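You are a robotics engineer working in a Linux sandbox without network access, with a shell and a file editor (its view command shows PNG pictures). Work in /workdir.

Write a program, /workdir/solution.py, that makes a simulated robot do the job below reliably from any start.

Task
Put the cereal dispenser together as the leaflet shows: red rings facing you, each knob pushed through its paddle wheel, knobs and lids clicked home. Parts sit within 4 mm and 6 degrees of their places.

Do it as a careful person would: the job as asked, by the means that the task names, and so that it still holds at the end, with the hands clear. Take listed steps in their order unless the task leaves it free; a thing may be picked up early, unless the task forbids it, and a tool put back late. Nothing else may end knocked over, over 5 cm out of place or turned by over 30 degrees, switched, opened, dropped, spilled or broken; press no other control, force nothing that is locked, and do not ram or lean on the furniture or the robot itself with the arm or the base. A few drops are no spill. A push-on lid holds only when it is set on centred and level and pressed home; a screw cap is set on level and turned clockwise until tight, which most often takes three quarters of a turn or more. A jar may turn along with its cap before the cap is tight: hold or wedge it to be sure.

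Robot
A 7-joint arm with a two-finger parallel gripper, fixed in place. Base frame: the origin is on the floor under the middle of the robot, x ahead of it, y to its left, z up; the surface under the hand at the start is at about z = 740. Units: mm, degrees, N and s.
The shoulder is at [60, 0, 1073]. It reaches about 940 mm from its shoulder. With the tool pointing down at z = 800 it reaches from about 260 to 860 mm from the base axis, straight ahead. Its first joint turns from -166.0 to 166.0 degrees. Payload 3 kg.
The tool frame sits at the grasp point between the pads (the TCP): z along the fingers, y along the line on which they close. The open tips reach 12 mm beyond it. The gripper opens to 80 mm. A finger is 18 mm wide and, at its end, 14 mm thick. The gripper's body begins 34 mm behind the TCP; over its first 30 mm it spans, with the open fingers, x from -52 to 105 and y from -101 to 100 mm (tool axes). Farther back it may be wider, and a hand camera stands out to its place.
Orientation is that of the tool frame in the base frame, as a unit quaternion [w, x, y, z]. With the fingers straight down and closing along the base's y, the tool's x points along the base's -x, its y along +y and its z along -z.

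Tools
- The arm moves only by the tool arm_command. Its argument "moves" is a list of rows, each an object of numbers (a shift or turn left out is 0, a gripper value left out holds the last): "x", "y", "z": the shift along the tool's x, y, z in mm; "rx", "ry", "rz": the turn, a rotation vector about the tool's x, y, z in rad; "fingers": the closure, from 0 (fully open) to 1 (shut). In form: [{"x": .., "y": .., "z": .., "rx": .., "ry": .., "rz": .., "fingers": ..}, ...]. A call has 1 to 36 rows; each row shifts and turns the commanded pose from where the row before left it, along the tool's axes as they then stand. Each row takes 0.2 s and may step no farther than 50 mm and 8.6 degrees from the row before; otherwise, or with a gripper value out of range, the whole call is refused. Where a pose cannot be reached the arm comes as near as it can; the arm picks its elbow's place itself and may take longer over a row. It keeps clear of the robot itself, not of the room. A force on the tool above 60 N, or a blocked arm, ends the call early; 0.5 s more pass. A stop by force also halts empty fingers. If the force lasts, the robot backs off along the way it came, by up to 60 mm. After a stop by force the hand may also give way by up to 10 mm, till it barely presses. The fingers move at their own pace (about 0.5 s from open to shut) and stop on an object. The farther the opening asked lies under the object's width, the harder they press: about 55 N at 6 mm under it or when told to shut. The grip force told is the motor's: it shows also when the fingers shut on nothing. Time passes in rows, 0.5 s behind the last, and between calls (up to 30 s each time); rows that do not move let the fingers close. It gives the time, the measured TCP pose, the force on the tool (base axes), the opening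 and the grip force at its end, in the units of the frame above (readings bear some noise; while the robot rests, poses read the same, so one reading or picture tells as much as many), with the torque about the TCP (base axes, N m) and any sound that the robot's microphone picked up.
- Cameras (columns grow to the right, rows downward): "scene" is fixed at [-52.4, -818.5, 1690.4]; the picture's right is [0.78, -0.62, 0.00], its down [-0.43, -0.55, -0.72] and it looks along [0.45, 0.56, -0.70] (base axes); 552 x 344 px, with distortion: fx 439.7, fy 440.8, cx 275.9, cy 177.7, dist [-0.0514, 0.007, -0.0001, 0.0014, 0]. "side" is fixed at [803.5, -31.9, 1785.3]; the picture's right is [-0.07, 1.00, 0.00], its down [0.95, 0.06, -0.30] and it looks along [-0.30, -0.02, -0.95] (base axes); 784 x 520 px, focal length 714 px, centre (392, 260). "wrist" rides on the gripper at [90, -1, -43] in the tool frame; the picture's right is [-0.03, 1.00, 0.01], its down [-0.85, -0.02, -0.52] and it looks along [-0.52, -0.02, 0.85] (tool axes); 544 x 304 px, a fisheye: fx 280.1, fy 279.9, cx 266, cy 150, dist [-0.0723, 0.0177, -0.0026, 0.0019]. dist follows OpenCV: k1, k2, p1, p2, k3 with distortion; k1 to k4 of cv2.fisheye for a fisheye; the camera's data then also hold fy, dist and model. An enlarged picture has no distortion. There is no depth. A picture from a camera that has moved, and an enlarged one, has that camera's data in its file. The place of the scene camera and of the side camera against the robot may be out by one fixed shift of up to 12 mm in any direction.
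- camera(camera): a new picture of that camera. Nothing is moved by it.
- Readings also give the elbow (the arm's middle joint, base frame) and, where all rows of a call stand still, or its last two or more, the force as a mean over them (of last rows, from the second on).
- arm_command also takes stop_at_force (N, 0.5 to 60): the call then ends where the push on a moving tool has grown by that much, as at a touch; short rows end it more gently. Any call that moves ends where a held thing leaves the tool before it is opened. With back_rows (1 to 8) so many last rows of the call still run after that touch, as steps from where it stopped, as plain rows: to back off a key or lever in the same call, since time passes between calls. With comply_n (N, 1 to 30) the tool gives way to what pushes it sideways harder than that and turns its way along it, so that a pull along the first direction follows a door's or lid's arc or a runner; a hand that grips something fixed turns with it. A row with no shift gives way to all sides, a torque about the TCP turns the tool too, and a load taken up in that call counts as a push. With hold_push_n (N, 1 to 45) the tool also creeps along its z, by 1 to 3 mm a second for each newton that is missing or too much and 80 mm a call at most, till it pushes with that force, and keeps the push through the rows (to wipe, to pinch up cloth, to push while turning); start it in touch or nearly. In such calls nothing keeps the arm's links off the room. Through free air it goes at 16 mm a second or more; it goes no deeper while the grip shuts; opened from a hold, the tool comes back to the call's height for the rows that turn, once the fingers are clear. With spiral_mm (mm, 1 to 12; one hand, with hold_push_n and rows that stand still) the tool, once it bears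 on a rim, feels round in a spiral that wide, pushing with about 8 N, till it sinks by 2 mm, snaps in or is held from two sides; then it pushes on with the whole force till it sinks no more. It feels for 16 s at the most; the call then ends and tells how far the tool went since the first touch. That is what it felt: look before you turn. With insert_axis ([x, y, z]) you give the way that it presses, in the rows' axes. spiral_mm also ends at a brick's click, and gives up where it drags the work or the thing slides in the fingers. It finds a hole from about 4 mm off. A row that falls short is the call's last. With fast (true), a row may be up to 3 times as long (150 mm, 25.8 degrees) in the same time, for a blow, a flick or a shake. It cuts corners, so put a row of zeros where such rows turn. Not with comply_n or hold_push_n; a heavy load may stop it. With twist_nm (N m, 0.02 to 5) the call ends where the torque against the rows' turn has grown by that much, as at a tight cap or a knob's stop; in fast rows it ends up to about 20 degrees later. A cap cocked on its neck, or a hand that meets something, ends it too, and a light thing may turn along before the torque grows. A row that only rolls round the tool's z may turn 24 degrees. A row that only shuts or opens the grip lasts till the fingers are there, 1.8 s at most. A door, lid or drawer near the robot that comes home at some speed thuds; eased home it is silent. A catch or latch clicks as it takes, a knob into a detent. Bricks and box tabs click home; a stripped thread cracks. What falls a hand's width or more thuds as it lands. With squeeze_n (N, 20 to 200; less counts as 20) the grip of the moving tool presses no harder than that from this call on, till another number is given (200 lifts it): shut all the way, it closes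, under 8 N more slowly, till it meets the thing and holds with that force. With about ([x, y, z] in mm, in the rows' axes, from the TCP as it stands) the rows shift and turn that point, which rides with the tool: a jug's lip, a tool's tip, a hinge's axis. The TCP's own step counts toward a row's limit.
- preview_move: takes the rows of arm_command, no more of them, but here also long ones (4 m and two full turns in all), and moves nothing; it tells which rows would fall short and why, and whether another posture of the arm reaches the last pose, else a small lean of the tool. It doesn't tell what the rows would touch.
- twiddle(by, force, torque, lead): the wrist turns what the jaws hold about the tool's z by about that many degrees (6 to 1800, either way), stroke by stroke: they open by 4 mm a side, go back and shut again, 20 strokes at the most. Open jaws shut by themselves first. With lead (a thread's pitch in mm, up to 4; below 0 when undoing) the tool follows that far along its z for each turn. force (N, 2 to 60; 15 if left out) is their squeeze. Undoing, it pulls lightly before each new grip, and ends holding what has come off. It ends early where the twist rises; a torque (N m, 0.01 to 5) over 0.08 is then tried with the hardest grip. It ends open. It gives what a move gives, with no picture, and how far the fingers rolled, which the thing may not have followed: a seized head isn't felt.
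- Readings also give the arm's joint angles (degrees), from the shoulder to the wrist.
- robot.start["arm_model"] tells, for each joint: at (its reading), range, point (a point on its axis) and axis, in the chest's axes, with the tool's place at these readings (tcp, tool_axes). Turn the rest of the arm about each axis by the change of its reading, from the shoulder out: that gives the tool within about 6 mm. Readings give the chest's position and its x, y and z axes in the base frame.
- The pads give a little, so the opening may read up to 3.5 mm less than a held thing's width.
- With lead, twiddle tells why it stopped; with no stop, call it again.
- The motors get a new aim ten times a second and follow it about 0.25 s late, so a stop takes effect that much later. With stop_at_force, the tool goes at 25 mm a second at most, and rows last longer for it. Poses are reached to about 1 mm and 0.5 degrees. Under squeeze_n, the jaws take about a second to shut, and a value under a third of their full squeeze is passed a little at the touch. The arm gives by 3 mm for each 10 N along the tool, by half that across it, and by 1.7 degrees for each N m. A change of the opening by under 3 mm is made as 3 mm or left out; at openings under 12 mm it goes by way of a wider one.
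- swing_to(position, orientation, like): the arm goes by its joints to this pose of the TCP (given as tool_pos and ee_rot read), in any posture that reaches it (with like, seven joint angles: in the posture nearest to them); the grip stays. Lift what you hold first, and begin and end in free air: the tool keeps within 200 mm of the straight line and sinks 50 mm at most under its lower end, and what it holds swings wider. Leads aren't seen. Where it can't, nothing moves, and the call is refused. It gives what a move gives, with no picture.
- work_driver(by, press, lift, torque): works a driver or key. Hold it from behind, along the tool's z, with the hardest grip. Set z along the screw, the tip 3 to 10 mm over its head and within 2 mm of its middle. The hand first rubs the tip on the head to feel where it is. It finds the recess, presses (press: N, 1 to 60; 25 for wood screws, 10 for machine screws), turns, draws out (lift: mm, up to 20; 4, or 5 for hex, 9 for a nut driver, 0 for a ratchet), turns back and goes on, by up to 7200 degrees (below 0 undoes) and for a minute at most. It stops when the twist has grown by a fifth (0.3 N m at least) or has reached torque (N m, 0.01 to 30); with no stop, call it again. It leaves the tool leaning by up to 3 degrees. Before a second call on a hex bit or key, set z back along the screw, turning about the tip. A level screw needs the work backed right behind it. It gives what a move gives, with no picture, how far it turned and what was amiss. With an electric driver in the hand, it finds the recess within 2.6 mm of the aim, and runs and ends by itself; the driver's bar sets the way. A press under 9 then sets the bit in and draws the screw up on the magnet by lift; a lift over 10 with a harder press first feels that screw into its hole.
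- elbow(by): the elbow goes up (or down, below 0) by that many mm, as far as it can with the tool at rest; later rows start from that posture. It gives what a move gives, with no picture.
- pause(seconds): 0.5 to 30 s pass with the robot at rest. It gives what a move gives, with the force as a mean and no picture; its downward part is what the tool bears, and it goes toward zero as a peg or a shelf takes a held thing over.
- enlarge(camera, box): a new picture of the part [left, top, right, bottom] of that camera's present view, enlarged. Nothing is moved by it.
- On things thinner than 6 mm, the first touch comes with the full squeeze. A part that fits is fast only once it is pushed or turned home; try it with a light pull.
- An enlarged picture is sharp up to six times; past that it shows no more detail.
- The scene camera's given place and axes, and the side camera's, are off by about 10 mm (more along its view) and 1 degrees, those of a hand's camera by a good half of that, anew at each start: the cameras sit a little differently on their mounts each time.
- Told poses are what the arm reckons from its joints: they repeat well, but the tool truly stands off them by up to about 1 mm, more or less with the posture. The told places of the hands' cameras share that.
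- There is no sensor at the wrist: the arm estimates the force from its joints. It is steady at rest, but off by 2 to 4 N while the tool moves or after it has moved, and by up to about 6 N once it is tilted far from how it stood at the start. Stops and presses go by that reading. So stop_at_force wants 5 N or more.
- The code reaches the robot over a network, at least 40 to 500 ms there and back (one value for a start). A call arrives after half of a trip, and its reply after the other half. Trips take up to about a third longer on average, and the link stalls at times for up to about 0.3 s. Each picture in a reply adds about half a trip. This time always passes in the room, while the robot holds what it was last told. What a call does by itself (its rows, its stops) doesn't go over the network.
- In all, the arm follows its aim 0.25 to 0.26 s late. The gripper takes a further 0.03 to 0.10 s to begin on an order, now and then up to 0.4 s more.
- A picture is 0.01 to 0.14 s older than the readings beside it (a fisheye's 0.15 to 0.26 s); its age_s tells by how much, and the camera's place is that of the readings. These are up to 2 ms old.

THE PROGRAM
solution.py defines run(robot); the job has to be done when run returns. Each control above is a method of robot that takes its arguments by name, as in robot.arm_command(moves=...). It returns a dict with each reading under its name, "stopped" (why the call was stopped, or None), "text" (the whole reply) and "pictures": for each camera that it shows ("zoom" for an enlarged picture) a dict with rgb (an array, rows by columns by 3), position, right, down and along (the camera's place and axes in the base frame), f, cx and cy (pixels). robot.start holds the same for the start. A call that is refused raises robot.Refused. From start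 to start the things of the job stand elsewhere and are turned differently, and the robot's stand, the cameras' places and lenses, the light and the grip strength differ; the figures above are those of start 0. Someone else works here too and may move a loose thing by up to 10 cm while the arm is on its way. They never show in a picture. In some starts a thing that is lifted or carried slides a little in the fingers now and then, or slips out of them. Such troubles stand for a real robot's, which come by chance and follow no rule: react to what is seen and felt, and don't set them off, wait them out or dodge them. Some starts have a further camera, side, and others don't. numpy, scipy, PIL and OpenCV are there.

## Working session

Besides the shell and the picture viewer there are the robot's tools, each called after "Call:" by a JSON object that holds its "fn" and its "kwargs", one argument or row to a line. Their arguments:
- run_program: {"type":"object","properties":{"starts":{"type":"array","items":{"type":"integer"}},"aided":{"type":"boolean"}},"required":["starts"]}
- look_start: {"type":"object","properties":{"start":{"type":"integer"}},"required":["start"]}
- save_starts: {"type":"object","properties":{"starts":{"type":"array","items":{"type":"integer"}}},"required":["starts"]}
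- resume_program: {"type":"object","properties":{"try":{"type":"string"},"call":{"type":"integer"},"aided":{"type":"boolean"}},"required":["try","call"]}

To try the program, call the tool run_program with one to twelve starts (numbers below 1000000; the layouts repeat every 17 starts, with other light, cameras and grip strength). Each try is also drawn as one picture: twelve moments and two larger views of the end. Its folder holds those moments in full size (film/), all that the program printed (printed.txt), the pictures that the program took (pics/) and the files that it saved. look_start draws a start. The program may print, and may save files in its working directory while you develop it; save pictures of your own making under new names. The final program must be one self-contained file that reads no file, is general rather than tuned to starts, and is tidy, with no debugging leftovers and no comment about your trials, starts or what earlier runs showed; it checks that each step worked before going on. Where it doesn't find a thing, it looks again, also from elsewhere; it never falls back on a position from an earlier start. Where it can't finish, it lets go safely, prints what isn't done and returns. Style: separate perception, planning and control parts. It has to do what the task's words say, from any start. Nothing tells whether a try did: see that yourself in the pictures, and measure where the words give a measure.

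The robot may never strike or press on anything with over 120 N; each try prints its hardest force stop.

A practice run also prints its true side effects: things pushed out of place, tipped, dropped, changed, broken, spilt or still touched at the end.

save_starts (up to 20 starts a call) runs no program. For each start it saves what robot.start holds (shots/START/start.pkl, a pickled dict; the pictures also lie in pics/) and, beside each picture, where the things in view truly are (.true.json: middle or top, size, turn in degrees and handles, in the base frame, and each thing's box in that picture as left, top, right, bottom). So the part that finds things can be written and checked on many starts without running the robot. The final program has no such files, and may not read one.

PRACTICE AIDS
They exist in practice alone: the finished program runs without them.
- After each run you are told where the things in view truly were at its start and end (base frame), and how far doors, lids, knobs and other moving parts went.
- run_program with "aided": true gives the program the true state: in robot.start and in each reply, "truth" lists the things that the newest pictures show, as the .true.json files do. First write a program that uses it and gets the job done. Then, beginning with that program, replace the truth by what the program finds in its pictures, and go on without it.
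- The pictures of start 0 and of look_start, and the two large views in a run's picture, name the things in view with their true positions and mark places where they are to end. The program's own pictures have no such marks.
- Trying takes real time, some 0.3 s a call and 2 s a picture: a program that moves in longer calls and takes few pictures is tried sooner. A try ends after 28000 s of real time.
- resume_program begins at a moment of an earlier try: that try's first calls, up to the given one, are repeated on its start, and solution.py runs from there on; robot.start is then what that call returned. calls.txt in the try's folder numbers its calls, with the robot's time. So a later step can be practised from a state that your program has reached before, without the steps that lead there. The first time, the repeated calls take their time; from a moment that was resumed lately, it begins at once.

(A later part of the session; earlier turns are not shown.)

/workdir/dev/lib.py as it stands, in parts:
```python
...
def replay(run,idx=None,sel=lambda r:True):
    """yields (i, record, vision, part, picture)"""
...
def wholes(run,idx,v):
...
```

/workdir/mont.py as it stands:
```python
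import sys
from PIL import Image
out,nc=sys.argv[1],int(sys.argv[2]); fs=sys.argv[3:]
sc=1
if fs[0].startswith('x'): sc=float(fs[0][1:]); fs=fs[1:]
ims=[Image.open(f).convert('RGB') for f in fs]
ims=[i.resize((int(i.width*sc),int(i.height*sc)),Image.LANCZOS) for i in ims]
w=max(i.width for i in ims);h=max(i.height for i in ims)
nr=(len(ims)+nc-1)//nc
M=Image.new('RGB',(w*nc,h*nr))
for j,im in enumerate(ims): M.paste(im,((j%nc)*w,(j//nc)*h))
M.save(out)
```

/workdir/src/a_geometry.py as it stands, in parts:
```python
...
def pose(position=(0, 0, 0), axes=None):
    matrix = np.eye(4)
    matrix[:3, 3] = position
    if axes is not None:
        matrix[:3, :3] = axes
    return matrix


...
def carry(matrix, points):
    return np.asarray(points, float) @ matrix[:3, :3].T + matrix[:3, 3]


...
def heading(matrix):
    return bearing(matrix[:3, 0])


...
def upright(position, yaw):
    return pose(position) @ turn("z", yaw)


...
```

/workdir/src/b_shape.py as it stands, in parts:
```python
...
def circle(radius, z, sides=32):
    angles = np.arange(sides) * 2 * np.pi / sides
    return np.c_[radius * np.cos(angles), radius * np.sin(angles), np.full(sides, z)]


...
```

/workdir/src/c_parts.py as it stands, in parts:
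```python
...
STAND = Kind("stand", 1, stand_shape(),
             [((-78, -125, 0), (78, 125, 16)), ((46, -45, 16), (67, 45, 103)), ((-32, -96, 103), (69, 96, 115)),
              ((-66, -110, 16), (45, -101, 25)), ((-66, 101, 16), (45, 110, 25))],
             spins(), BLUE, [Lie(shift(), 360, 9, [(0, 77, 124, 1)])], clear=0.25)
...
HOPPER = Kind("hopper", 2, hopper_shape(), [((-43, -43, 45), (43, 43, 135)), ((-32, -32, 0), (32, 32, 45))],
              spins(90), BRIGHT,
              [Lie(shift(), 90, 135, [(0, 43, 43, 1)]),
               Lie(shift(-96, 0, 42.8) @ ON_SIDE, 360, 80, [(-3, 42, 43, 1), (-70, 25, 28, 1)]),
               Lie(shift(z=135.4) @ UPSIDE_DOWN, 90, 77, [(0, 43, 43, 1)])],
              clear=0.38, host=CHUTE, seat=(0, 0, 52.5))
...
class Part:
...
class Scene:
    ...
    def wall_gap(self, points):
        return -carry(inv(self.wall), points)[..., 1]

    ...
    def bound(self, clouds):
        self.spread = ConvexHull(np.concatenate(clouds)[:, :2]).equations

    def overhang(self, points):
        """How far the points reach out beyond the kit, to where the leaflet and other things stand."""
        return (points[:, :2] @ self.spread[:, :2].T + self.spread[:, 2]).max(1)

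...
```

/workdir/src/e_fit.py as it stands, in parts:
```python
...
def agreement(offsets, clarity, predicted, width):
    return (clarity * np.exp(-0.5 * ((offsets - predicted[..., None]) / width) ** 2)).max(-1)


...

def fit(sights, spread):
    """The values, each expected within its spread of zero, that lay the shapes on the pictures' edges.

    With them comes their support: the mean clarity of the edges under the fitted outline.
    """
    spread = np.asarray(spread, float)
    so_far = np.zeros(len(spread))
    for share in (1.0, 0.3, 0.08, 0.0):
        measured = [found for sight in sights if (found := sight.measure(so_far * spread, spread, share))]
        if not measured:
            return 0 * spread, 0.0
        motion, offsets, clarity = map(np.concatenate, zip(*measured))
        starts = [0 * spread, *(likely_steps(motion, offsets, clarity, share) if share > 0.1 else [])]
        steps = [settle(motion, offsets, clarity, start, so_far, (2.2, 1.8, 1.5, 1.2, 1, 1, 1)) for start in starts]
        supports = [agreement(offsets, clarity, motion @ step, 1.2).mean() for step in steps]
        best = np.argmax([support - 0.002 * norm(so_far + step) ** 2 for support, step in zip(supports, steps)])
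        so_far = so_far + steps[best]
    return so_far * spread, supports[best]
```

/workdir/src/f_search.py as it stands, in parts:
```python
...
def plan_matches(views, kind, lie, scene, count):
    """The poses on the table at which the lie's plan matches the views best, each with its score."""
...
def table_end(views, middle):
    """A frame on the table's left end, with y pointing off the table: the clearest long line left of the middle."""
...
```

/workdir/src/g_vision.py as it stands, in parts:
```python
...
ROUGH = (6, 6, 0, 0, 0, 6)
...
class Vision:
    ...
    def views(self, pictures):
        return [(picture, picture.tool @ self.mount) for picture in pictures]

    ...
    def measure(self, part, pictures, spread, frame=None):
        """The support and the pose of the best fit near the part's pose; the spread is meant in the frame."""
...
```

```bash
cd /workdir && cat dev/lib.py dev/sub.py; cut -c1-170 runs/026_start7/log.txt | sed -n '/^== crumb/,$p' | head -70
```

```text
import glob,pickle,time,sys
for f in sorted(glob.glob('/workdir/src/*.py')): exec(compile(open(f).read(),f,'exec'))
np.set_printoptions(precision=2,suppress=True,linewidth=200)
NAMES={'dispenser stand':STAND,'crumb tray':TRAY,'chute':CHUTE,'paddle wheel':WHEEL,'wing knob':KNOB,'clear hopper':HOPPER,'square lid':LID}
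def load(n): return pickle.load(open(glob.glob(f'/workdir/runs/00[89]_start{n}/log.pkl')[0],'rb'))
def true_scene(truth):
    sc=Scene(); st=[t for t in truth if t['name']=='dispenser stand'][0]
    sc.table=st['foot_top_z'][0]; sc.scale=st['size'][0]/250
    for t in truth:
        k=NAMES.get(t['name'])
        if not k: continue
        P=upright([*t['centre'][:2],sc.table+k.lies[0].place[2,3]*sc.scale],t['yaw']+90)
        if k is KNOB: P=P@shift(-29.5*sc.scale)
        sc.parts.append(Part(k,P))
    return sc
def overlay(im,sight,values,col=(0,255,255),k=1):
    p,_=sight.visible(sight.place(values),1.5)
    for u in sight.picture.project(carry(sight.place(values),p)):
        cv2.circle(im,tuple(np.rint(((u+.5)*k-.5)*16).astype(int)),8,col,-1,cv2.LINE_AA,4)
    return im
BYNAME={k.name:k for k in KINDS}
def replay(run,idx=None,sel=lambda r:True):
    """yields (i, record, vision, part, picture)"""
    d=pickle.load(open(f'/workdir/runs/{run}/fits.pkl','rb')); whole=Picture(d['whole'])
    for i,r in enumerate(d['pics']):
        if (idx is not None and i not in idx) or not sel(r): continue
        data=dict(r['data'],rgb=cv2.imdecode(r['png'],1)); p=Picture(data,None if data.get('model')=='fisheye' else whole); p.tool=r['tool']; p.fingers=r['fingers']
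        for pl in p.fingers: p.cover(FINGER_BULK,inv(r['mount'])@pl)
        v=Vision.__new__(Vision); v.mount=r['mount']; v.whole=whole; v.scene=sc=Scene(); sc.scale=r['scale']; sc.table=r['table']
        part=Part(BYNAME[r['kind']],r['pose']); sc.parts=[Part(BYNAME[n],P,s) for n,P,s in r['others']]+[part]
        yield i,r,v,part,p
def draw(v,part,p,poses):
    cam=p.tool@v.mount; im=p.rgb[...,::-1].copy()
    for P,col in zip(poses,((0,255,255),(0,0,255),(255,255,0))):
        pl=v.scene.sized(inv(cam)@P); pts,_=Sight(p,part.kind.shape,None,v.scene.in_the_way(part,cam)).visible(pl,8*norm(pl[:3,3])/p.focal)
        for u in p.project(carry(pl,pts)): cv2.circle(im,tuple(np.rint(u*16).astype(int).tolist()),12,col,-1,cv2.LINE_AA,4)
    return im
def planner_for(sc,mount,n=0):
    v=Vision.__new__(Vision); v.mount=mount; v.scene=sc; st=pickle.load(open(f'/workdir/shots/{n}/start.pkl','rb')); v.whole=Picture(st['pictures']['wrist'])
    return Planner(st,sc,v)
def why(pl,T,g,part):
    sc=pl.scene; q=pl.kinematics.posture(T)
    if q is None: return 'noIK'
    if pl.above(T,HOVER)[0] is None: return 'noIKhover'
    m,r=pl.kinematics.forearm(q)
    sets=dict(body=(carry(T,pl.body[pl.body[:,0]>-35]),0),block=(carry(T,pl.body[pl.body[:,0]<-35]),0),cam=(carry(T,pl.camera+pl.vision.mount[:3,3]),0),arm=(m,r),fing=(np.concatenate([carry(T@p,FINGER_BULK.triangles[:,0]) for p in finger_places(g.opening)]),0))
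    o=[f'{n}-{p.kind.name[-5:]}' for n,(P,r) in sets.items() for p in sc.parts if p is not part and (sc.distance_to(p,P)-r).min()<2]
    o+=[n+'-table' for n in('body','block','cam') if sets[n][0][:,2].min()<sc.table+2]
    return '+'.join(o) or 'ok'
import json
def wholes(run,idx,v):
    out=[]; st=pickle.load(open(f'/workdir/runs/{run}/fits.pkl','rb')); r=st['pics'][0]
    told_mount=inv(r['tool'])@Picture(dict(r['data'],rgb=np.zeros((9,9,3)))).told
    for i in idx:
        f=f'/workdir/runs/{run}/pics/{i:03d}_wrist'; d=json.load(open(f+'.json')); d['rgb']=cv2.imread(f+'.png')[...,::-1]
        p=Picture(d); p.tool=p.told@inv(told_mount)
        for pl in finger_places(14): p.cover(FINGER_BULK,inv(v.mount)@pl)
        out.append(p)
    return out
def sub(p,a,b,n=1):
    s=open(p).read(); assert a in s,(p,a); open(p,'w').write(s.replace(a,b) if n==0 else s.replace(a,b,n))
def between(p,a,b,new):
    s=open(p).read(); i=s.index(a); j=s.index(b,i+1); open(p,'w').write(s[:i]+new+s[j:])
== crumb tray 0
  148 t266 fetch/pick arm_c  [696.6, 336.7, 1172.0] F [0.3, -1.5, -1.0] w 79.8 
  149 t270 travel/swing swing  [487.1, 80.3, 847.7] F [0.7, -0.2, -0.3] w 79.8 
    o28 crumb tray sup 0.41 [-1.4 -2.7  0.2  0.   0.  -0.1] at [543.1 181.3 743.4] 171.9
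  152 t273 fetch/pick arm_c  [487.1, 80.4, 847.8] F [0.5, 0.0, -0.1] w 23.1 
  153 t276 pick/creep arm_c stop8 [488.5, 83.3, 802.7] F [-0.9, 0.1, 0.8] w 23.1 
    o29 crumb tray sup 0.52 [-0.1 -0.1  0.2  0.   0.  -0.1] at [543.2 181.4 743.6] 171.9
  156 t281 fetch/pick arm_c stop8 [488.1, 83.2, 763.4] F [0.1, -0.7, 0.4] w 23.1 
  157 t282 fetch/pick arm_c  [488.0, 83.2, 763.5] F [0.4, -0.1, 0.6] w 2.4 
  158 t284 pick/back_off arm_c  [488.1, 82.8, 808.7] F [0.3, -2.5, -2.0] w 2.4 
  159 t285 fit_tray/travel arm_c  [488.2, 82.5, 868.4] F [-0.6, -1.1, -2.9] w 2.4 
  160 t286 travel/swing swing  [541.3, 49.8, 913.7] F [-1.5, -1.9, -2.8] w 2.4 
    o30 stand sup 0.15 [-0.6  3.3 -0.1  0.   0.  -0.5] at [735.5 102.3 743.8] -18.0
!! SETBACK fit_tray/sight the stand is not where it was
  163 t289 empty_hand/back_off arm_c  [541.4, 49.8, 958.8] F [-2.1, -1.7, -2.1] w 2.4 
  164 t291 travel/swing swing  [489.0, 83.4, 853.1] F [0.0, -1.0, 0.7] w 2.4 
  165 t293 hover/travel arm_c stop12 [488.7, 82.7, 823.0] F [-0.3, -1.3, -0.9] w 2.4 
    o31 crumb tray* sup 0.49 [ 0.5 -0.5  0.6  0.4 -0.2  0.1] at [543.2 180.4 802.3] 171.9
    o32 crumb tray* sup 0.53 [ 0.8 -0.4  0.3  0.4 -0.6  0.1] at [543.1 180.5 802.8] 171.9
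  168 t297 put_down/creep arm_c stop8 [489.2, 84.0, 794.0] F [0.1, -1.7, -2.8] w 2.4 
  169 t300 empty_hand/put_down arm_c stop11 [489.7, 83.7, 763.5] F [-1.4, -0.6, -2.0] w 2.4 stopped in row 12: the force on the tool changed by as much as was asked; t
  170 t302 put_down/release arm_c  [489.5, 83.7, 763.5] F [-1.5, -0.9, -1.3] w 22.8 
  171 t303 put_down/back_off arm_c  [489.1, 83.6, 803.7] F [1.2, -2.1, -0.7] w 22.8 
  172 t307 empty_hand arm_c  [489.4, 83.5, 1003.8] F [0.0, -1.5, -1.8] w 22.8 
  173 t308 take_stock/find_stand_again arm_c  [489.3, 83.6, 1003.7] F [0.0, -1.5, -1.7] w 79.8 
  174 t310 travel/swing swing  [581.6, 87.9, 1101.2] F [0.2, -1.9, -0.6] w 79.8 
    o33 stand sup 0.35 [0.1 0.1 0.  0.  0.  0. ] at [750.4  85.  743.9] -19.1
  178 t316 travel/swing swing  [725.2, 336.1, 1116.5] F [-0.3, -0.5, -0.7] w 79.8 
  181 t320 travel/swing swing  [760.0, 168.7, 1171.7] F [0.5, -1.0, -1.3] w 79.8 
    o35 hopper sup 0.62 [0. 0. 0. 0. 0. 0.] at [893.7 298.2 743.5] 7.7
   id hopper True lie 0 lean 0 floor -0
  184 t327 travel/swing swing  [449.1, 356.1, 1023.9] F [0.0, -1.6, -0.7] w 79.8 
  187 t332 travel/swing swing  [498.2, 255.3, 1023.7] F [-1.3, -1.5, 0.4] w 79.8 
    o37 chute sup 0.78 [-0. -0.  0.  0.  0. -0.] at [544.8 340.4 743.8] 1.5
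   id chute True lie 0 lean 0 floor -0
  190 t339 travel/swing swing  [481.9, 432.8, 1023.5] F [-0.1, -2.1, -0.6] w 79.8 
  191 t342 look_at/travel arm_c stop12 [486.3, 490.1, 1023.7] F [-1.3, -2.0, -0.8] w 79.8 
  194 t345 look_at/travel arm_c  [481.6, 433.0, 1024.2] F [-0.4, -1.3, -0.7] w 79.8 
  195 t347 travel/swing swing  [548.5, 397.4, 1023.8] F [0.0, -1.0, 0.8] w 79.8 
    o39 chute sup 0.74 [ 0.  0.  0.  0.  0. -0.] at [584.1 488.3 743.3] -5.8
   id chute True lie 0 lean 0 floor -1
  198 t354 travel/swing swing  [587.1, 338.1, 1024.1] F [-0.7, -0.9, -1.4] w 79.8 
  201 t359 travel/swing swing  [622.8, 231.5, 1023.7] F [0.3, -1.2, 0.7] w 79.8 
    o41 paddle wheel sup 0.69 [-0. -0. -0.  0.  0.  0.] at [680.7 309.7 775.9] 147.5
   id paddle wheel True lie 0 lean 0 floor 0
  204 t365 travel/swing swing  [631.5, 404.1, 1024.0] F [-1.2, -2.0, 0.3] w 79.8 
  207 t369 travel/swing swing  [672.5, 299.6, 1024.1] F [0.3, -0.1, -0.3] w 79.8 
    o43 paddle wheel sup 0.68 [-0.  0.  0.  0.  0.  0.] at [726.3 381.6 775.8] 147.5
   id paddle wheel True lie 0 lean 0 floor 0
  210 t376 travel/swing swing  [441.0, 223.6, 1024.1] F [0.8, -1.1, 0.0] w 79.8 
  213 t380 travel/swing swing  [468.3, 99.6, 1024.0] F [0.8, -1.4, -0.3] w 79.8 
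    o45 crumb tray sup 0.53 [0. 0. 0. 0. 0. 0.] at [543.  181.6 743.3] 171.9
   id crumb tray True lie 0 lean 0 floor -1
  216 t386 travel/swing swing  [571.5, -69.6, 1024.2] F [-0.4, -0.6, -0.3] w 79.8 
  219 t390 travel/swing swing  [528.0, -186.2, 1024.2] F [0.1, -1.0, 0.6] w 79.8 
    o47 lid sup 0.71 [-0. -0.  0.  0.  0. -0.] at [ 633.8 -157.9  743.7] 90.5
   id lid True lie 0 lean 0 floor -0
  222 t396 travel/swing swing  [698.5, -133.4, 1023.8] F [-0.6, -1.3, -0.2] w 79.8 
  225 t400 travel/swing swing  [650.8, -248.6, 1024.3] F [-0.6, -0.1, -0.9] w 79.8 
    o49 lid sup 0.67 [-0. -0.  0.  0.  0. -0.] at [ 756.6 -225.5  744.2] -15.4
   id lid True lie 0 lean 0 floor 0
  228 t406 travel/swing swing  [420.3, 74.1, 1024.0] F [-0.2, -3.1, -1.5] w 79.8 
  231 t411 travel/swing swing  [406.4, -53.2, 1024.0] F [-0.9, -1.1, -0.6] w 79.8 
    o51 wing knob sup 0.68 [ 0.  0.  0.  0.  0. -0.] at [488.7   9.3 752.2] -27.0
   id wing knob True lie 0 lean 0 floor 0
  234 t417 travel/swing swing  [425.2, -37.1, 1024.1] F [-1.5, -0.5, -0.8] w 79.8 
  237 t421 travel/swing swing  [379.0, -156.4, 1024.2] F [-0.5, -1.8, -0.7] w 79.8 
    o53 wing knob sup 0.64 [-0.  0.  0.  0.  0.  0.] at [ 469.6 -126.9  752.4] -7.2
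   id wing knob True lie 0 lean 0 floor 0
  240 t428 travel/swing swing  [576.0, 426.0, 1175.9] F [0.1, -1.6, -0.3] w 79.8 
```

```bash
cd /workdir && grep -v '^  [0-9]' runs/026_start10/log.txt | cut -c1-150 | head -70; ls runs/026_start10 | head -5; ls runs/026_start10/pics | head -30
```

```text
wall 9.8 robot 654
    o1 hopper sup 0.57 [ 0. -0.  0.  0.  0.  0.] at [735.5 492.8 743.6] 84.1
   id hopper True lie 0 lean 0 floor -1
    o3 hopper sup 0.37 [ 0. -0.  0.  0.  0.  0.] at [ 279.2 -159.8  743.9] 10.4
   id hopper False lie 0 lean 0 floor -0
    o5 hopper sup 0.39 [-0.  0.  0.  0.  0.  0.] at [ 310.9 -147.   746.8] 10.3
   id hopper False lie 0 lean 0 floor 3
    o7 hopper sup 0.20 [-0.  0.  0.  0.  0. -0.] at [757.7 111.4 744.1] 59.1
   id hopper False lie 0 lean 0 floor -0
    o9 hopper sup 0.25 [ 0.  0. -0.  0.  0. -0.] at [342.6 485.5 787.5] -77.9
   id hopper False lie 1 lean 0 floor -1
    o11 chute sup 0.71 [0. 0. 0. 0. 0. 0.] at [363.9 476.4 743.9] 13.5
   id chute True lie 0 lean 0 floor -0
    o13 chute sup 0.71 [-0.  0.  0.  0.  0.  0.] at [496.2 476.7 744. ] 87.8
   id chute True lie 0 lean 0 floor -0
    o15 paddle wheel sup 0.55 [-0. -0.  0.  0.  0.  0.] at [565.  560.5 775.3] 45.5
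   id paddle wheel True lie 0 lean 0 floor 0
    o17 paddle wheel sup 0.66 [ 0. -0.  0.  0.  0.  0.] at [624.  502.9 774.8] 46.2
   id paddle wheel True lie 0 lean 0 floor -0
    o19 crumb tray sup 0.54 [-0. -0.  0.  0.  0.  0.] at [438.6 262.3 744. ] 26.1
   id crumb tray True lie 0 lean 0 floor -0
    o21 lid sup 0.70 [0. 0. 0. 0. 0. 0.] at [744.9 -14.8 743.3] -18.4
   id lid True lie 0 lean 0 floor -1
    o23 lid sup 0.60 [-0.  0.  0.  0.  0. -0.] at [ 507.7 -116.   744.7] 70.0
   id lid True lie 0 lean 0 floor 1
    o25 wing knob sup 0.68 [-0. -0.  0.  0.  0.  0.] at [447.6  71.9 753. ] -4.1
   id wing knob True lie 0 lean 0 floor 1
    o27 wing knob sup 0.65 [ 0.  0.  0.  0.  0. -0.] at [550.9 -21.2 751.9] -9.9
   id wing knob True lie 0 lean 0 floor -0
    o29 hopper sup 0.26 [ 0.  0. -0.  0.  0. -0.] at [ 472.2 -191.4  788.1] 69.8
   id hopper False lie 1 lean 0 floor -0
    o31 hopper sup 0.34 [ 0. -0.  0.  0.  0. -0.] at [987.3 377.7 788.3] -167.0
   id hopper False lie 1 lean 0 floor 0
    o33 hopper sup 0.39 [-0.  0.  0.  0.  0.  0.] at [301.9  60.  744.4] 10.5
   id hopper False lie 0 lean 0 floor 0
    o35 hopper sup 0.28 [-0.  0. -0. -0. -0.  0.] at [ 605.8 -394.3  746. ] 111.5
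   id hopper False lie 1 lean 22 floor -1
    o37 hopper sup 0.32 [ 0.  0. -0.  0.  0. -0.] at [ 700.7 -178.5  788.4] -79.0
   id hopper False lie 1 lean 0 floor 0
    o39 hopper sup 0.30 [ 0. -0. -0.  0.  0. -0.] at [1024.5  182.   788.3] -167.7
   id hopper False lie 1 lean 0 floor -0
    o41 hopper sup 0.22 [ 0.  0.  0. -0.  0.  0.] at [ 618.1 -273.6  789.8] -169.9
   id hopper False lie 1 lean 0 floor 1
!! SETBACK take_stock/find_parts not found: hopper
    o42 stand sup 0.65 [-0.1  0.6  0.   0.   0.   0.1] at [670.9 228.3 744.2] -30.9
    o44 hopper sup 0.52 [-0. -0.  0.  0.  0.  0.] at [735.8 492.8 743.4] 84.1
   id hopper True lie 0 lean 0 floor -1
    o46 chute sup 0.74 [-0.  0.  0.  0.  0.  0.] at [364.  476.2 744.2] 13.5
   id chute True lie 0 lean 0 floor 0
    o48 chute sup 0.74 [-0. -0.  0.  0.  0. -0.] at [496.2 476.4 744.2] -2.2
   id chute True lie 0 lean 0 floor 0
    o50 paddle wheel sup 0.63 [0. 0. 0. 0. 0. 0.] at [565.3 560.7 774.4] 45.4
   id paddle wheel True lie 0 lean 0 floor -1
    o52 paddle wheel sup 0.64 [ 0. -0.  0.  0.  0.  0.] at [623.8 502.9 775. ] 46.3
   id paddle wheel True lie 0 lean 0 floor -0
    o54 crumb tray sup 0.54 [ 0. -0.  0.  0.  0.  0.] at [438.6 262.2 744.2] 26.1
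   id crumb tray True lie 0 lean 0 floor 0
    o56 lid sup 0.67 [-0.  0.  0.  0.  0. -0.] at [744.6 -14.8 744.2] 71.6
   id lid True lie 0 lean 0 floor 0
    o58 lid sup 0.69 [-0.  0.  0.  0.  0. -0.] at [ 507.8 -116.2  744.2] 70.0
   id lid True lie 0 lean 0 floor 0
    o60 wing knob sup 0.62 [-0. -0.  0.  0.  0. -0.] at [447.5  71.7 753.4] -4.1
   id wing knob True lie 0 lean 0 floor 1
    o62 wing knob sup 0.63 [0. 0. 0. 0. 0. 0.] at [550.5 -21.1 752.6] -10.0
   id wing knob True lie 0 lean 0 floor 0
    o64 hopper sup 0.41 [-0. -0. -0.  0. -0. -0.] at [977.4 371.5 800. ] -111.0
   id hopper False lie 1 lean 2 floor 13
    o66 hopper sup 0.26 [-0. -0.  0.  0.  0. -0.] at [ 472.7 -128.2  744. ] 70.4
   id hopper False lie 0 lean 0 floor -0
    o68 hopper sup 0.30 [ 0. -0.  0.  0.  0.  0.] at [ 487.6 -120.1  743.8] 69.7
calls.txt
film
film.png
fits.pkl
log.txt
000_scene.json
000_scene.png
000_side.json
000_side.png
000_wrist.json
000_wrist.png
004_wrist.json
004_wrist.png
008_wrist.json
008_wrist.png
012_wrist.json
012_wrist.png
013_zoom.json
013_zoom.png
016_zoom.json
016_zoom.png
021_zoom.json
021_zoom.png
025_zoom.json
025_zoom.png
029_zoom.json
029_zoom.png
033_zoom.json
033_zoom.png
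038_wrist.json
038_wrist.png
041_wrist.json
041_wrist.png
045_wrist.json
045_wrist.png
```

```bash
cd /workdir && ls runs/026_start10/pics/*wrist.png | head -12; R=runs/026_start10/pics; python mont.py v/a.png 2 x1 $R/000_scene.png $R/038_wrist.png $R/041_wrist.png $R/012_wrist.png; ls runs/026_start7/pics | grep -E '^17[0-9]'; python mont.py v/b.png 2 x1 runs/026_start7/o033.jpg runs/026_start7/pics/176_wrist.png
```

```text
runs/026_start10/pics/000_wrist.png
runs/026_start10/pics/004_wrist.png
runs/026_start10/pics/008_wrist.png
runs/026_start10/pics/012_wrist.png
runs/026_start10/pics/038_wrist.png
runs/026_start10/pics/041_wrist.png
runs/026_start10/pics/045_wrist.png
runs/026_start10/pics/049_wrist.png
runs/026_start10/pics/052_wrist.png
runs/026_start10/pics/159_wrist.png
runs/026_start10/pics/162_wrist.png
runs/026_start10/pics/165_wrist.png
174_zoom.json
174_zoom.png
178_zoom.json
178_zoom.pngTraceback (most recent call last):
  File "/workdir/mont.py", line 6, in <module>
    ims=[Image.open(f).convert('RGB') for f in fs]
         ~~~~~~~~~~^^^
    fp = builtins.open(filename, "rb")
FileNotFoundError: [Errno 2] No such file or directory: 'runs/026_start7/pics/176_wrist.png'
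```

View /workdir/v/a.png

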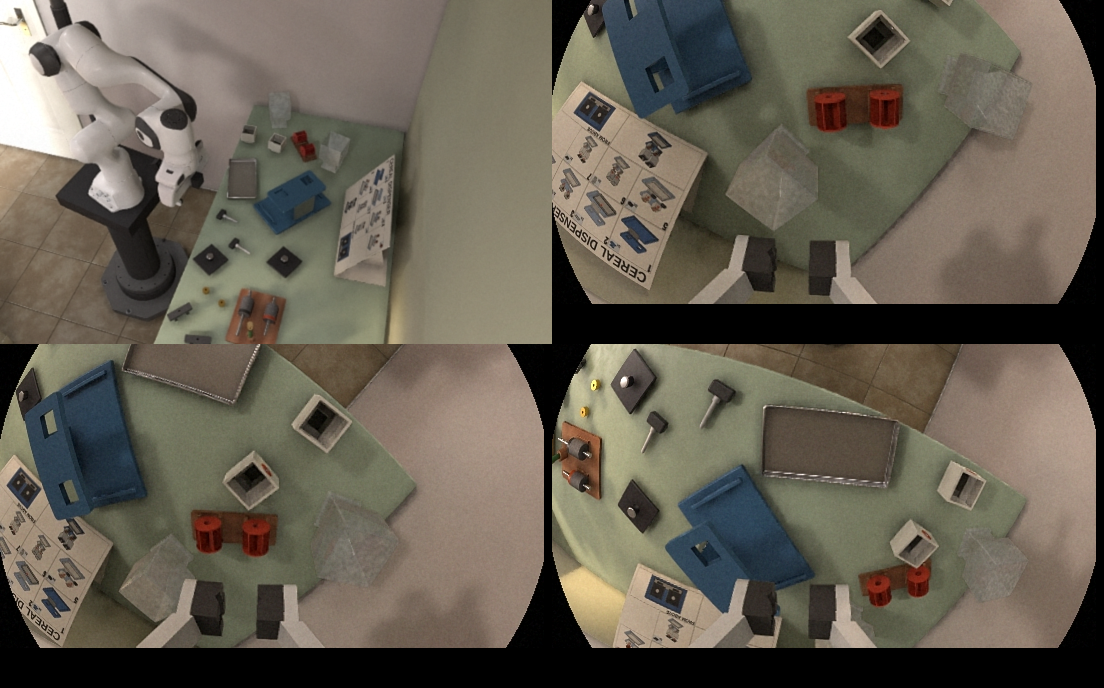

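View /workdir/v/b.png

```text
The path /workdir/v/b.png does not exist. Please provide a valid path.
```

```bash
cd /workdir && cat > /tmp/t1.py <<'E'
exec(open('dev/lib.py').read())
run='026_start10'
i,r,v,part,p=next(replay(run,[1])); sc=v.scene
sc.parts=[q for q in sc.parts if q.kind is STAND]; st=sc.parts[0]
sc.bound([carry(st.pose,circle(450,0))])
pics=wholes(run,[38,41,45,49,52],v)
sc.wall=table_end(v.views(pics),st.pose[:3,3])
print('gap',sc.wall_gap(np.array([436,633,800.])), sc.overhang(np.array([[436,633,800.]])))
for P in pics: print((P.tool@v.mount)[:3,3])
for s,pl in plan_matches(v.views(pics),HOPPER,HOPPER.lies[0],sc,20):
    print(round(s,2),pl[:2,3],round(v.measure(Part(HOPPER,pl),pics,ROUGH)[0],2))
for yaw in range(0,90,10):
    s,pl=v.measure(Part(HOPPER,upright((436,633,sc.table),yaw)),pics,ROUGH); print(yaw,round(s,2),pl[:2,3],heading(pl))
E
python /tmp/t1.py; ls runs/026_start7/pics | grep png | sed -n '40,56p' | tr '\n' ' '
```

```text
gap 104.450743203505 [20.]
[ 534.28  408.62 1154.25]
[ 383.96  387.05 1154.14]
[ 339.69  141.99 1154.33]
[ 317.87  -32.1  1153.74]
[ 487.74  -20.26 1154.44]
0.53 [735. 489.] 0.62
0.42 [ 327. -192.] 0.29
0.35 [786. 156.] 0.25
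0.35 [273. 315.] 0.22
0.34 [ 330. -219.] 0.32
0.34 [ 315. -144.] 0.33
0.33 [591. -66.] 0.14
0.33 [750. 474.] 0.24
0.33 [ 450. -168.] 0.18
0.32 [ 768. -291.] 0.13
0.31 [ 456. -306.] 0.18
0.3 [ 579. -108.] 0.15
0.29 [ 345. -240.] 0.15
0.29 [798. 264.] 0.18
0.29 [ 609. -219.] 0.17
0.28 [ 792. -333.] 0.17
0.28 [ 570. -219.] 0.17
0.28 [ 798. -258.] 0.23
0.28 [588. 585.] 0.11
0.27 [ 321. -171.] 0.17
0 0.15 [445.13 641.87] -0.22511722097130366
10 0.36 [435.24 631.99] 29.491516864216788
20 0.36 [435.24 631.86] 29.83173579841078
30 0.36 [435.22 631.79] 30.167788246507353
40 0.36 [435.16 631.73] 30.499896662280623
50 0.36 [435.15 631.66] 30.789641359311986
60 0.22 [438.47 634.22] 39.93859502859798
70 0.12 [435.66 633.77] 67.56206702122063
80 0.16 [447.06 640.42] 84.70106758519375
141_zoom.png 144_zoom.png 148_zoom.png 151_zoom.png 156_wrist.png 159_wrist.png 162_wrist.png 166_wrist.png 169_wrist.png 174_zoom.png 178_zoom.png 183_zoom.png 187_zoom.png 195_zoom.png 200_zoom.png 210_wrist.png 211_zoom.png 
```

```bash
cd /workdir && python mont.py v/b.png 3 x0.7 runs/026_start7/o030.jpg runs/026_start7/o033.jpg runs/026_start7/pics/210_wrist.png; grep ' stand sup\|SETB' runs/026_start7/log.txt | head -12| cut -c1-150;  grep ' stand\*\? sup\|SETB' runs/026_start15/log.txt | head -12| cut -c1-150
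```

```text
    o30 stand sup 0.15 [-0.6  3.3 -0.1  0.   0.  -0.5] at [735.5 102.3 743.8] -18.0
!! SETBACK fit_tray/sight the stand is not where it was
    o33 stand sup 0.35 [0.1 0.1 0.  0.  0.  0. ] at [750.4  85.  743.9] -19.1
    o58 stand sup 0.40 [-4.1  0.  -0.5  0.   0.   0.1] at [746.5  86.4 743.4] -19.0
!! SETBACK install the crumb tray is not in its place
    o63 stand sup 0.36 [-0.1 -0.8  0.   0.   0.   0.4] at [750.1  83.7 743.9] -19.2
!! SETBACK fetch/pick the fingers missed the wing knob
    o88 stand sup 0.38 [-0.1  0.4  0.   0.   0.   0.3] at [750.4  84.8 743.9] -19.1
!! SETBACK fetch/pick the fingers missed the wing knob
    o119 stand sup 0.38 [-0.  -0.1  0.   0.   0.   0.2] at [750.3  84.7 743.9] -19.1
!! SETBACK fetch/pick the fingers missed the wing knob
    o144 stand sup 0.39 [ 0.2  1.1  0.   0.   0.  -0. ] at [750.2  84.7 743.9] -19.1
    o22 stand sup 0.76 [-0.4 -0.1 -0.2  0.   0.  -0.1] at [521.9 122.6 750.9] -171.4
    o23 stand sup 0.15 [-1.  -0.2  0.1  0.   0.   2.1] at [522.9 123.  751. ] -169.3
!! SETBACK pick/sight the stand is not where it was
    o24 stand sup 0.38 [-0.7 -1.   0.   0.   0.  -0.1] at [543.3 125.9 751.2] -166.9
    o47 stand sup 0.35 [-1.  -1.5  0.1  0.   0.  -0.2] at [544.  127.6 751.3] -167.1
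    o48 stand sup 0.32 [ 0.3 -0.4  0.1  0.   0.   0.1] at [543.6 127.9 751.4] -167.0
!! SETBACK turn_stand/pick the fingers missed the stand
    o49 stand sup 0.37 [-0.7 -1.2  0.   0.   0.   0.1] at [543.7 126.8 751.2] -167.0
    o72 stand sup 0.41 [ 0.2 -0.5  0.   0.   0.   0. ] at [543.4 127.3 751.2] -167.0
    o73 stand sup 0.43 [-0.  -0.2 -0.4  0.   0.  -0.1] at [543.4 127.6 750.8] -167.0
!! SETBACK turn_stand/pick the fingers missed the stand
    o74 stand sup 0.38 [-0.3 -0.9  0.   0.   0.   0.6] at [543.7 126.2 751.2] -166.9
```

View /workdir/v/b.png

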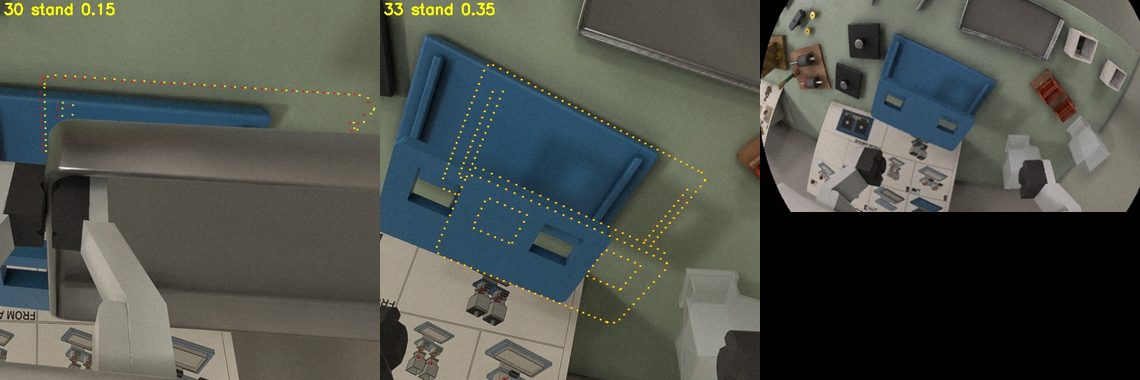

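```bash
cd /workdir && cat > /tmp/t2.py <<'E'
exec(open('dev/lib.py').read())
import scipy.linalg as sl
src=open('src/e_fit.py').read()
src=src[src.index('def fit('):].replace("    return so_far * spread, supports[best]","""    a=agreement(offsets, clarity, motion @ steps[best], 1.2); M=motion[:,:2]
    global W
    W=sl.eigh(M.T@(M*a[:,None]),M.T@M+1e-9*np.eye(2),eigvals_only=True)[0], len(a), np.divide(*np.linalg.eigvalsh(M.T@M))
    return so_far * spread, supports[best]""")
exec(src)
from collections import defaultdict
D=defaultdict(list)
for run in sorted(glob.glob('runs/02[3-6]*')):
    run=run[5:]
    for i,r,v,part,p in replay(run,sel=lambda r:r['spread'][0]>0.1):
        W=(0,0,0)
        s,_=v.measure(part,[p],r['spread'],r['frame'])
        D[r['kind']+('*' if r['held'] else ''),r['where']].append((W[0],s,W[1],W[2],run,i))
pickle.dump(dict(D),open('/tmp/D.pkl','wb'))
for k in sorted(D):
    L=sorted(D[k]); print(k,len(L),'med %.2f/%.2f'%(np.median([l[0] for l in L]),np.median([l[1] for l in L])),' '.join('%.2f/%.2f(%s:%d)'%(l[0],l[1],l[4][1:3]+'_'+l[4][9:],l[5]) for l in L[:4]))
E
time python /tmp/t2.py
```

```text
('chute', 'bring/sight') 29 med 0.72/0.82 0.46/0.66(23_9:71) 0.47/0.72(23_6:51) 0.49/0.67(23_3:72) 0.52/0.66(23_3:64)
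('chute', 'find_parts/confirm') 30 med 0.68/0.71 0.11/0.17(23_7:48) 0.11/0.20(23_7:37) 0.13/0.20(23_7:35) 0.14/0.16(23_7:53)
('chute', 'install') 21 med 0.81/0.82 0.59/0.71(26_5:56) 0.61/0.75(23_3:29) 0.62/0.73(23_5:22) 0.62/0.72(23_7:25)
('chute', 'pick/sight') 81 med 0.75/0.80 0.12/0.13(25_9:27) 0.22/0.33(25_9:71) 0.36/0.49(26_5:78) 0.55/0.73(24_0:214)
('chute*', 'bring/sight') 42 med 0.79/0.79 0.64/0.77(23_9:32) 0.64/0.78(23_9:33) 0.69/0.75(23_9:41) 0.69/0.75(23_9:40)
('chute*', 'empty_hand/put_down') 14 med 0.70/0.79 0.60/0.74(24_0:217) 0.60/0.74(24_0:218) 0.61/0.74(24_0:192) 0.61/0.74(24_0:193)
('chute*', 'fetch/put_down') 20 med 0.77/0.86 0.56/0.66(24_0:84) 0.62/0.66(24_0:85) 0.65/0.70(26_5:80) 0.65/0.71(26_5:81)
('chute*', 'hold_at/sight') 42 med 0.78/0.82 0.70/0.83(23_9:34) 0.70/0.84(23_9:35) 0.73/0.79(24_2:102) 0.73/0.79(24_2:101)
('crumb tray', 'find_parts/confirm') 7 med 0.38/0.52 0.23/0.47(23_9:20) 0.32/0.56(23_3:8) 0.32/0.51(23_9:6) 0.38/0.54(23_15:6)
('crumb tray', 'install') 14 med 0.48/0.54 0.13/0.46(26_7:59) 0.43/0.56(25_9:25) 0.45/0.52(23_9:28) 0.46/0.51(23_5:14)
('crumb tray', 'install/sits') 3 med 0.21/0.46 0.17/0.59(26_7:62) 0.21/0.46(26_7:61) 0.25/0.45(26_7:60)
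('crumb tray', 'pick/sight') 32 med 0.34/0.43 0.20/0.47(25_4:29) 0.21/0.43(23_6:13) 0.21/0.36(23_9:12) 0.24/0.39(24_2:31)
('crumb tray*', 'empty_hand/put_down') 2 med 0.41/0.51 0.40/0.49(26_7:31) 0.43/0.53(26_7:32)
('hopper', 'bring/sight') 9 med 0.55/0.63 0.39/0.45(23_6:91) 0.46/0.63(23_6:83) 0.49/0.57(23_3:104) 0.49/0.56(23_9:103)
('hopper', 'find_parts/confirm') 39 med 0.53/0.56 0.09/0.14(23_15:58) 0.09/0.22(23_15:59) 0.12/0.13(23_15:61) 0.12/0.13(23_15:60)
('hopper', 'install') 12 med 0.52/0.58 0.39/0.47(25_4:76) 0.41/0.57(23_9:84) 0.47/0.52(25_4:90) 0.49/0.55(26_5:129)
('hopper', 'pick/sight') 33 med 0.57/0.70 0.08/0.14(26_5:130) 0.38/0.61(26_5:122) 0.45/0.50(25_4:78) 0.48/0.50(23_3:79)
('hopper', 'take_stock/sits') 1 med 0.52/0.59 0.52/0.59(26_5:132)
('hopper*', 'bring/sight') 24 med 0.61/0.64 0.40/0.56(25_4:87) 0.43/0.51(23_6:77) 0.45/0.58(26_5:143) 0.45/0.53(23_6:76)
('hopper*', 'fetch/put_down') 2 med 0.49/0.65 0.47/0.62(25_4:80) 0.52/0.67(25_4:79)
('hopper*', 'hold_at/sight') 24 med 0.47/0.52 0.28/0.42(26_5:145) 0.32/0.47(23_9:82) 0.35/0.46(25_4:88) 0.37/0.52(25_4:89)
('lid', 'find_parts/confirm') 23 med 0.61/0.68 0.43/0.55(23_3:10) 0.44/0.56(23_3:59) 0.49/0.63(23_9:21) 0.50/0.64(23_9:7)
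('lid', 'install') 6 med 0.71/0.80 0.69/0.77(23_3:109) 0.71/0.80(23_6:103) 0.71/0.79(23_9:108) 0.72/0.77(23_3:101)
('lid', 'pick/sight') 18 med 0.63/0.71 0.43/0.59(23_6:90) 0.47/0.68(26_5:155) 0.51/0.69(23_9:102) 0.53/0.67(23_9:94)
('lid*', 'bring/sight') 16 med 0.79/0.78 0.63/0.69(23_6:99) 0.63/0.68(23_6:100) 0.72/0.79(26_5:151) 0.73/0.79(26_5:150)
('lid*', 'hold_at/sight') 16 med 0.82/0.81 0.59/0.70(23_6:102) 0.61/0.70(23_6:101) 0.63/0.71(26_5:152) 0.67/0.69(26_5:153)
('lid*', 'put_down') 2 med 0.55/0.62 0.55/0.62(23_6:92) 0.56/0.62(23_6:93)
('paddle wheel', 'find_parts/confirm') 29 med 0.63/0.65 0.08/0.10(23_5:49) 0.10/0.13(23_5:50) 0.10/0.16(23_5:44) 0.13/0.17(23_5:48)
('paddle wheel', 'install') 9 med 0.54/0.78 0.41/0.72(23_6:48) 0.51/0.73(23_15:43) 0.51/0.80(23_3:53) 0.52/0.79(23_6:40)
('paddle wheel', 'pick/sight') 20 med 0.73/0.78 0.52/0.70(23_3:38) 0.60/0.76(23_9:45) 0.62/0.79(23_15:36) 0.66/0.78(23_9:46)
('paddle wheel*', 'bring/sight') 18 med 0.83/0.86 0.69/0.77(26_5:104) 0.70/0.77(26_5:103) 0.72/0.77(23_15:39) 0.72/0.76(23_15:40)
('paddle wheel*', 'hold_at/sight') 18 med 0.81/0.85 0.70/0.76(26_5:97) 0.71/0.77(26_5:98) 0.72/0.77(26_5:106) 0.72/0.77(26_5:105)
('stand', 'bring/sight') 21 med 0.35/0.39 0.16/0.27(25_9:65) 0.19/0.34(23_7:20) 0.24/0.36(23_9:31) 0.25/0.30(23_3:24)
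('stand', 'find_stand_again') 6 med 0.50/0.55 0.00/0.00(23_9:13) 0.42/0.44(23_6:94) 0.47/0.54(23_7:28) 0.53/0.57(23_5:33)
('stand', 'fit_tray/sight') 15 med 0.00/0.00 0.00/0.00(23_15:18) 0.00/0.00(23_3:20) 0.00/0.00(23_5:13) 0.00/0.00(23_6:15)
('stand', 'pick/sight') 18 med 0.00/0.00 0.00/0.00(23_15:11) 0.00/0.00(23_15:12) 0.00/0.00(23_3:13) 0.00/0.00(23_3:14)
('stand', 'take_stock/find_stand_again') 33 med 0.33/0.39 0.00/0.00(26_10:42) 0.00/0.00(26_15:24) 0.00/0.00(26_15:49) 0.00/0.00(26_15:74)
('stand', 'turn_stand/find_stand_again') 2 med 0.00/0.00 0.00/0.00(23_15:15) 0.00/0.00(23_3:17)
('stand*', 'turn_stand/put_down') 4 med 0.00/0.00 0.00/0.00(23_15:13) 0.00/0.00(23_15:14) 0.00/0.00(23_3:15) 0.00/0.00(23_3:16)
('wing knob', 'find_parts/confirm') 22 med 0.60/0.67 0.45/0.64(23_5:42) 0.46/0.64(23_5:9) 0.49/0.59(23_9:9) 0.50/0.59(23_15:9)
('wing knob', 'install') 6 med 0.85/0.87 0.79/0.85(23_6:56) 0.83/0.85(23_9:76) 0.83/0.88(23_6:64) 0.86/0.87(23_9:68)
('wing knob', 'pick/sight') 35 med 0.68/0.75 0.14/0.15(23_3:54) 0.47/0.62(26_7:142) 0.58/0.66(26_7:143) 0.59/0.75(23_3:63)
('wing knob*', 'bring/sight') 16 med 0.67/0.72 0.59/0.69(23_9:73) 0.63/0.71(23_9:72) 0.64/0.72(23_3:66) 0.64/0.71(23_9:64)
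('wing knob*', 'fetch/put_down') 8 med 0.71/0.82 0.64/0.79(26_7:169) 0.65/0.77(26_7:175) 0.66/0.78(26_7:176) 0.67/0.81(26_7:170)
('wing knob*', 'hold_at/sight') 16 med 0.72/0.78 0.63/0.78(26_5:120) 0.63/0.78(26_5:121) 0.66/0.69(23_9:66) 0.66/0.71(23_9:75)
real	0m42.884s
user	1m20.490s
sys	0m1.414s
```

```bash
cd /workdir && sed -i "s/part=Part(BYNAME\[r\['kind'\]\],r\['pose'\]); sc.parts/part=Part(BYNAME[r['kind']],r['pose'],0 if r['kind']=='stand' else None); sc.parts/" dev/lib.py && sed -i "s/sel=lambda r:r\['spread'\]\[0\]>0.1/sel=lambda r:r['spread'][0]>0.1 and r['kind']=='stand'/; s/for run in sorted(glob.glob('runs\/02\[3-6\]\*')):/for run in sorted(set(glob.glob('runs\/02[3-6]*'))-{'runs\/026_start7','runs\/026_start15'}):/" /tmp/t2.py && python /tmp/t2.py; sed -i "s/sorted(set(glob.glob('runs\/02\[3-6\]\*'))-/sorted(/; s/L\[:4\]/L[::-1][:5]/" /tmp/t2.py; python /tmp/t2.py
```

```text
('stand', 'bring/sight') 21 med 0.45/0.48 0.31/0.44(23_7:20) 0.37/0.42(23_5:17) 0.37/0.42(26_5:51) 0.38/0.41(23_15:22)
('stand', 'find_stand_again') 6 med 0.51/0.52 0.42/0.43(23_6:94) 0.46/0.49(23_7:28) 0.47/0.50(23_5:33) 0.54/0.58(23_3:55)
('stand', 'fit_tray/sight') 13 med 0.36/0.41 0.26/0.30(23_7:16) 0.26/0.29(24_7:32) 0.28/0.33(24_2:32) 0.30/0.36(23_5:13)
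('stand', 'pick/sight') 4 med 0.70/0.74 0.58/0.68(23_15:12) 0.68/0.73(23_3:14) 0.72/0.74(23_3:13) 0.74/0.77(23_15:11)
('stand', 'take_stock/find_stand_again') 21 med 0.51/0.53 0.40/0.46(26_5:131) 0.42/0.48(24_7:36) 0.42/0.48(24_7:105) 0.44/0.52(26_5:28)
('stand', 'turn_stand/find_stand_again') 2 med 0.59/0.64 0.54/0.64(23_3:17) 0.64/0.65(23_15:15)
('stand*', 'turn_stand/put_down') 4 med 0.64/0.69 0.52/0.60(23_3:15) 0.53/0.61(23_3:16) 0.75/0.77(23_15:13) 0.75/0.78(23_15:14)
('stand', 'fit_tray/sight') 2 med 0.08/0.27 0.11/0.15(26_7:30) 0.06/0.40(26_7:58)
('stand', 'pick/sight') 14 med 0.21/0.38 0.73/0.76(26_15:22) 0.29/0.43(26_15:73) 0.29/0.42(26_15:123) 0.26/0.42(26_15:173) 0.25/0.41(26_15:172)
('stand', 'take_stock/find_stand_again') 12 med 0.17/0.38 0.20/0.39(26_7:144) 0.19/0.36(26_7:63) 0.18/0.38(26_7:119) 0.18/0.37(26_7:181) 0.18/0.38(26_7:88)
```

```bash
cd /workdir && grep -B7 'missed the wing' runs/026_start7/log.txt | cut -c1-160 | grep -v 'travel\|fetch/pick arm_c  .* w [15][0-9]\.' | head -30; grep -n 'wing knob\*' runs/026_start7/log.txt | head -4
```

```text
    o86 wing knob sup 0.76 [-0.5  0.6  0.8  0.   0.  -0. ] at [488.4  10.2 753.1] -27.1
  371 t684 pick/creep arm_c stop8 [516.6, -3.9, 797.2] F [-0.8, -1.2, -0.9] w 19.2 
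    o87 wing knob sup 0.80 [-0.2 -0.1 -0.1  0.   0.  -0. ] at [488.2  10.2 753. ] -27.1
  374 t689 fetch/pick arm_c stop8 [517.0, -4.0, 756.6] F [1.1, -0.8, 1.6] w 19.2 
  375 t690 fetch/pick arm_c  [516.9, -4.0, 756.7] F [0.9, -0.7, 1.8] w 6.6 
!! SETBACK fetch/pick the fingers missed the wing knob
--
    o117 wing knob sup 0.74 [-0.4  0.8  0.7  0.   0.   0. ] at [534.4 124.6 753.3] -12.1
  484 t922 pick/creep arm_c stop8 [566.1, 117.8, 797.7] F [0.3, -1.1, 0.6] w 18.9 
    o118 wing knob sup 0.79 [-0.2 -0.1 -0.1  0.   0.  -0.1] at [534.2 124.6 753.2] -12.1
  487 t927 fetch/pick arm_c stop8 [565.8, 117.9, 757.0] F [0.2, -0.7, 1.4] w 18.9 
  488 t928 fetch/pick arm_c  [565.8, 117.9, 757.1] F [0.3, -0.7, 1.4] w 6.6 
!! SETBACK fetch/pick the fingers missed the wing knob
--
    o142 wing knob sup 0.62 [-0.   0.7  0.6  0.   0.   0.1] at [534.7 124.5 753.1] -11.9
  572 t1095 pick/creep arm_c stop8 [576.5, 116.0, 797.0] F [-0.1, -2.1, 1.6] w 19.2 
    o143 wing knob sup 0.66 [-0.2  0.1  0.3  0.   0.  -0. ] at [534.5 124.6 753.4] -11.9
  575 t1100 fetch/pick arm_c stop8 [566.4, 117.9, 758.4] F [0.1, -1.4, 1.2] w 19.2 
  576 t1102 fetch/pick arm_c  [566.5, 118.0, 758.6] F [0.1, -1.5, 1.4] w 6.6 
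!! SETBACK fetch/pick the fingers missed the wing knob
--
    o179 wing knob sup 0.74 [-0.6  0.6  0.6  0.   0.   0. ] at [533.  124.9 753.1] -11.7
  710 t1390 pick/creep arm_c stop8 [564.0, 118.8, 797.2] F [-0.3, -1.2, -0.3] w 18.9 
    o180 wing knob sup 0.78 [ 0.2  0.1  0.   0.   0.  -0. ] at [533.2 124.9 753.1] -11.7
  713 t1395 fetch/pick arm_c stop8 [564.1, 118.7, 756.8] F [0.2, -1.1, -0.3] w 18.9 
  714 t1396 fetch/pick arm_c  [564.1, 118.8, 756.9] F [0.1, -1.2, -0.2] w 6.6 
!! SETBACK fetch/pick the fingers missed the wing knob
--
    o210 wing knob sup 0.75 [0.4 0.6 0.4 0.  0.  0. ] at [535.7 125.1 752.7] -11.6
  823 t1622 pick/creep arm_c stop8 [586.4, 114.7, 793.7] F [-0.8, -1.5, -1.4] w 19.2 
323:    o113 wing knob* sup 0.85 [ 0.2 -0.1  0.1 -0.1 -0.1  0.1] at [533.8 124.3 810.9] -12.0
324:    o114 wing knob* sup 0.84 [ 0.1 -0.   0.2 -0.2 -0.3  0.1] at [533.9 124.3 810.9] -12.1
472:    o169 wing knob* sup 0.79 [ 0.5  0.  -0.4  0.2  0.3  0. ] at [533.2 124.1 812.2] -11.7
473:    o170 wing knob* sup 0.81 [ 0.7  0.1 -0.6  0.2  1.2  0.1] at [533.  124.2 812.5] -11.8
```

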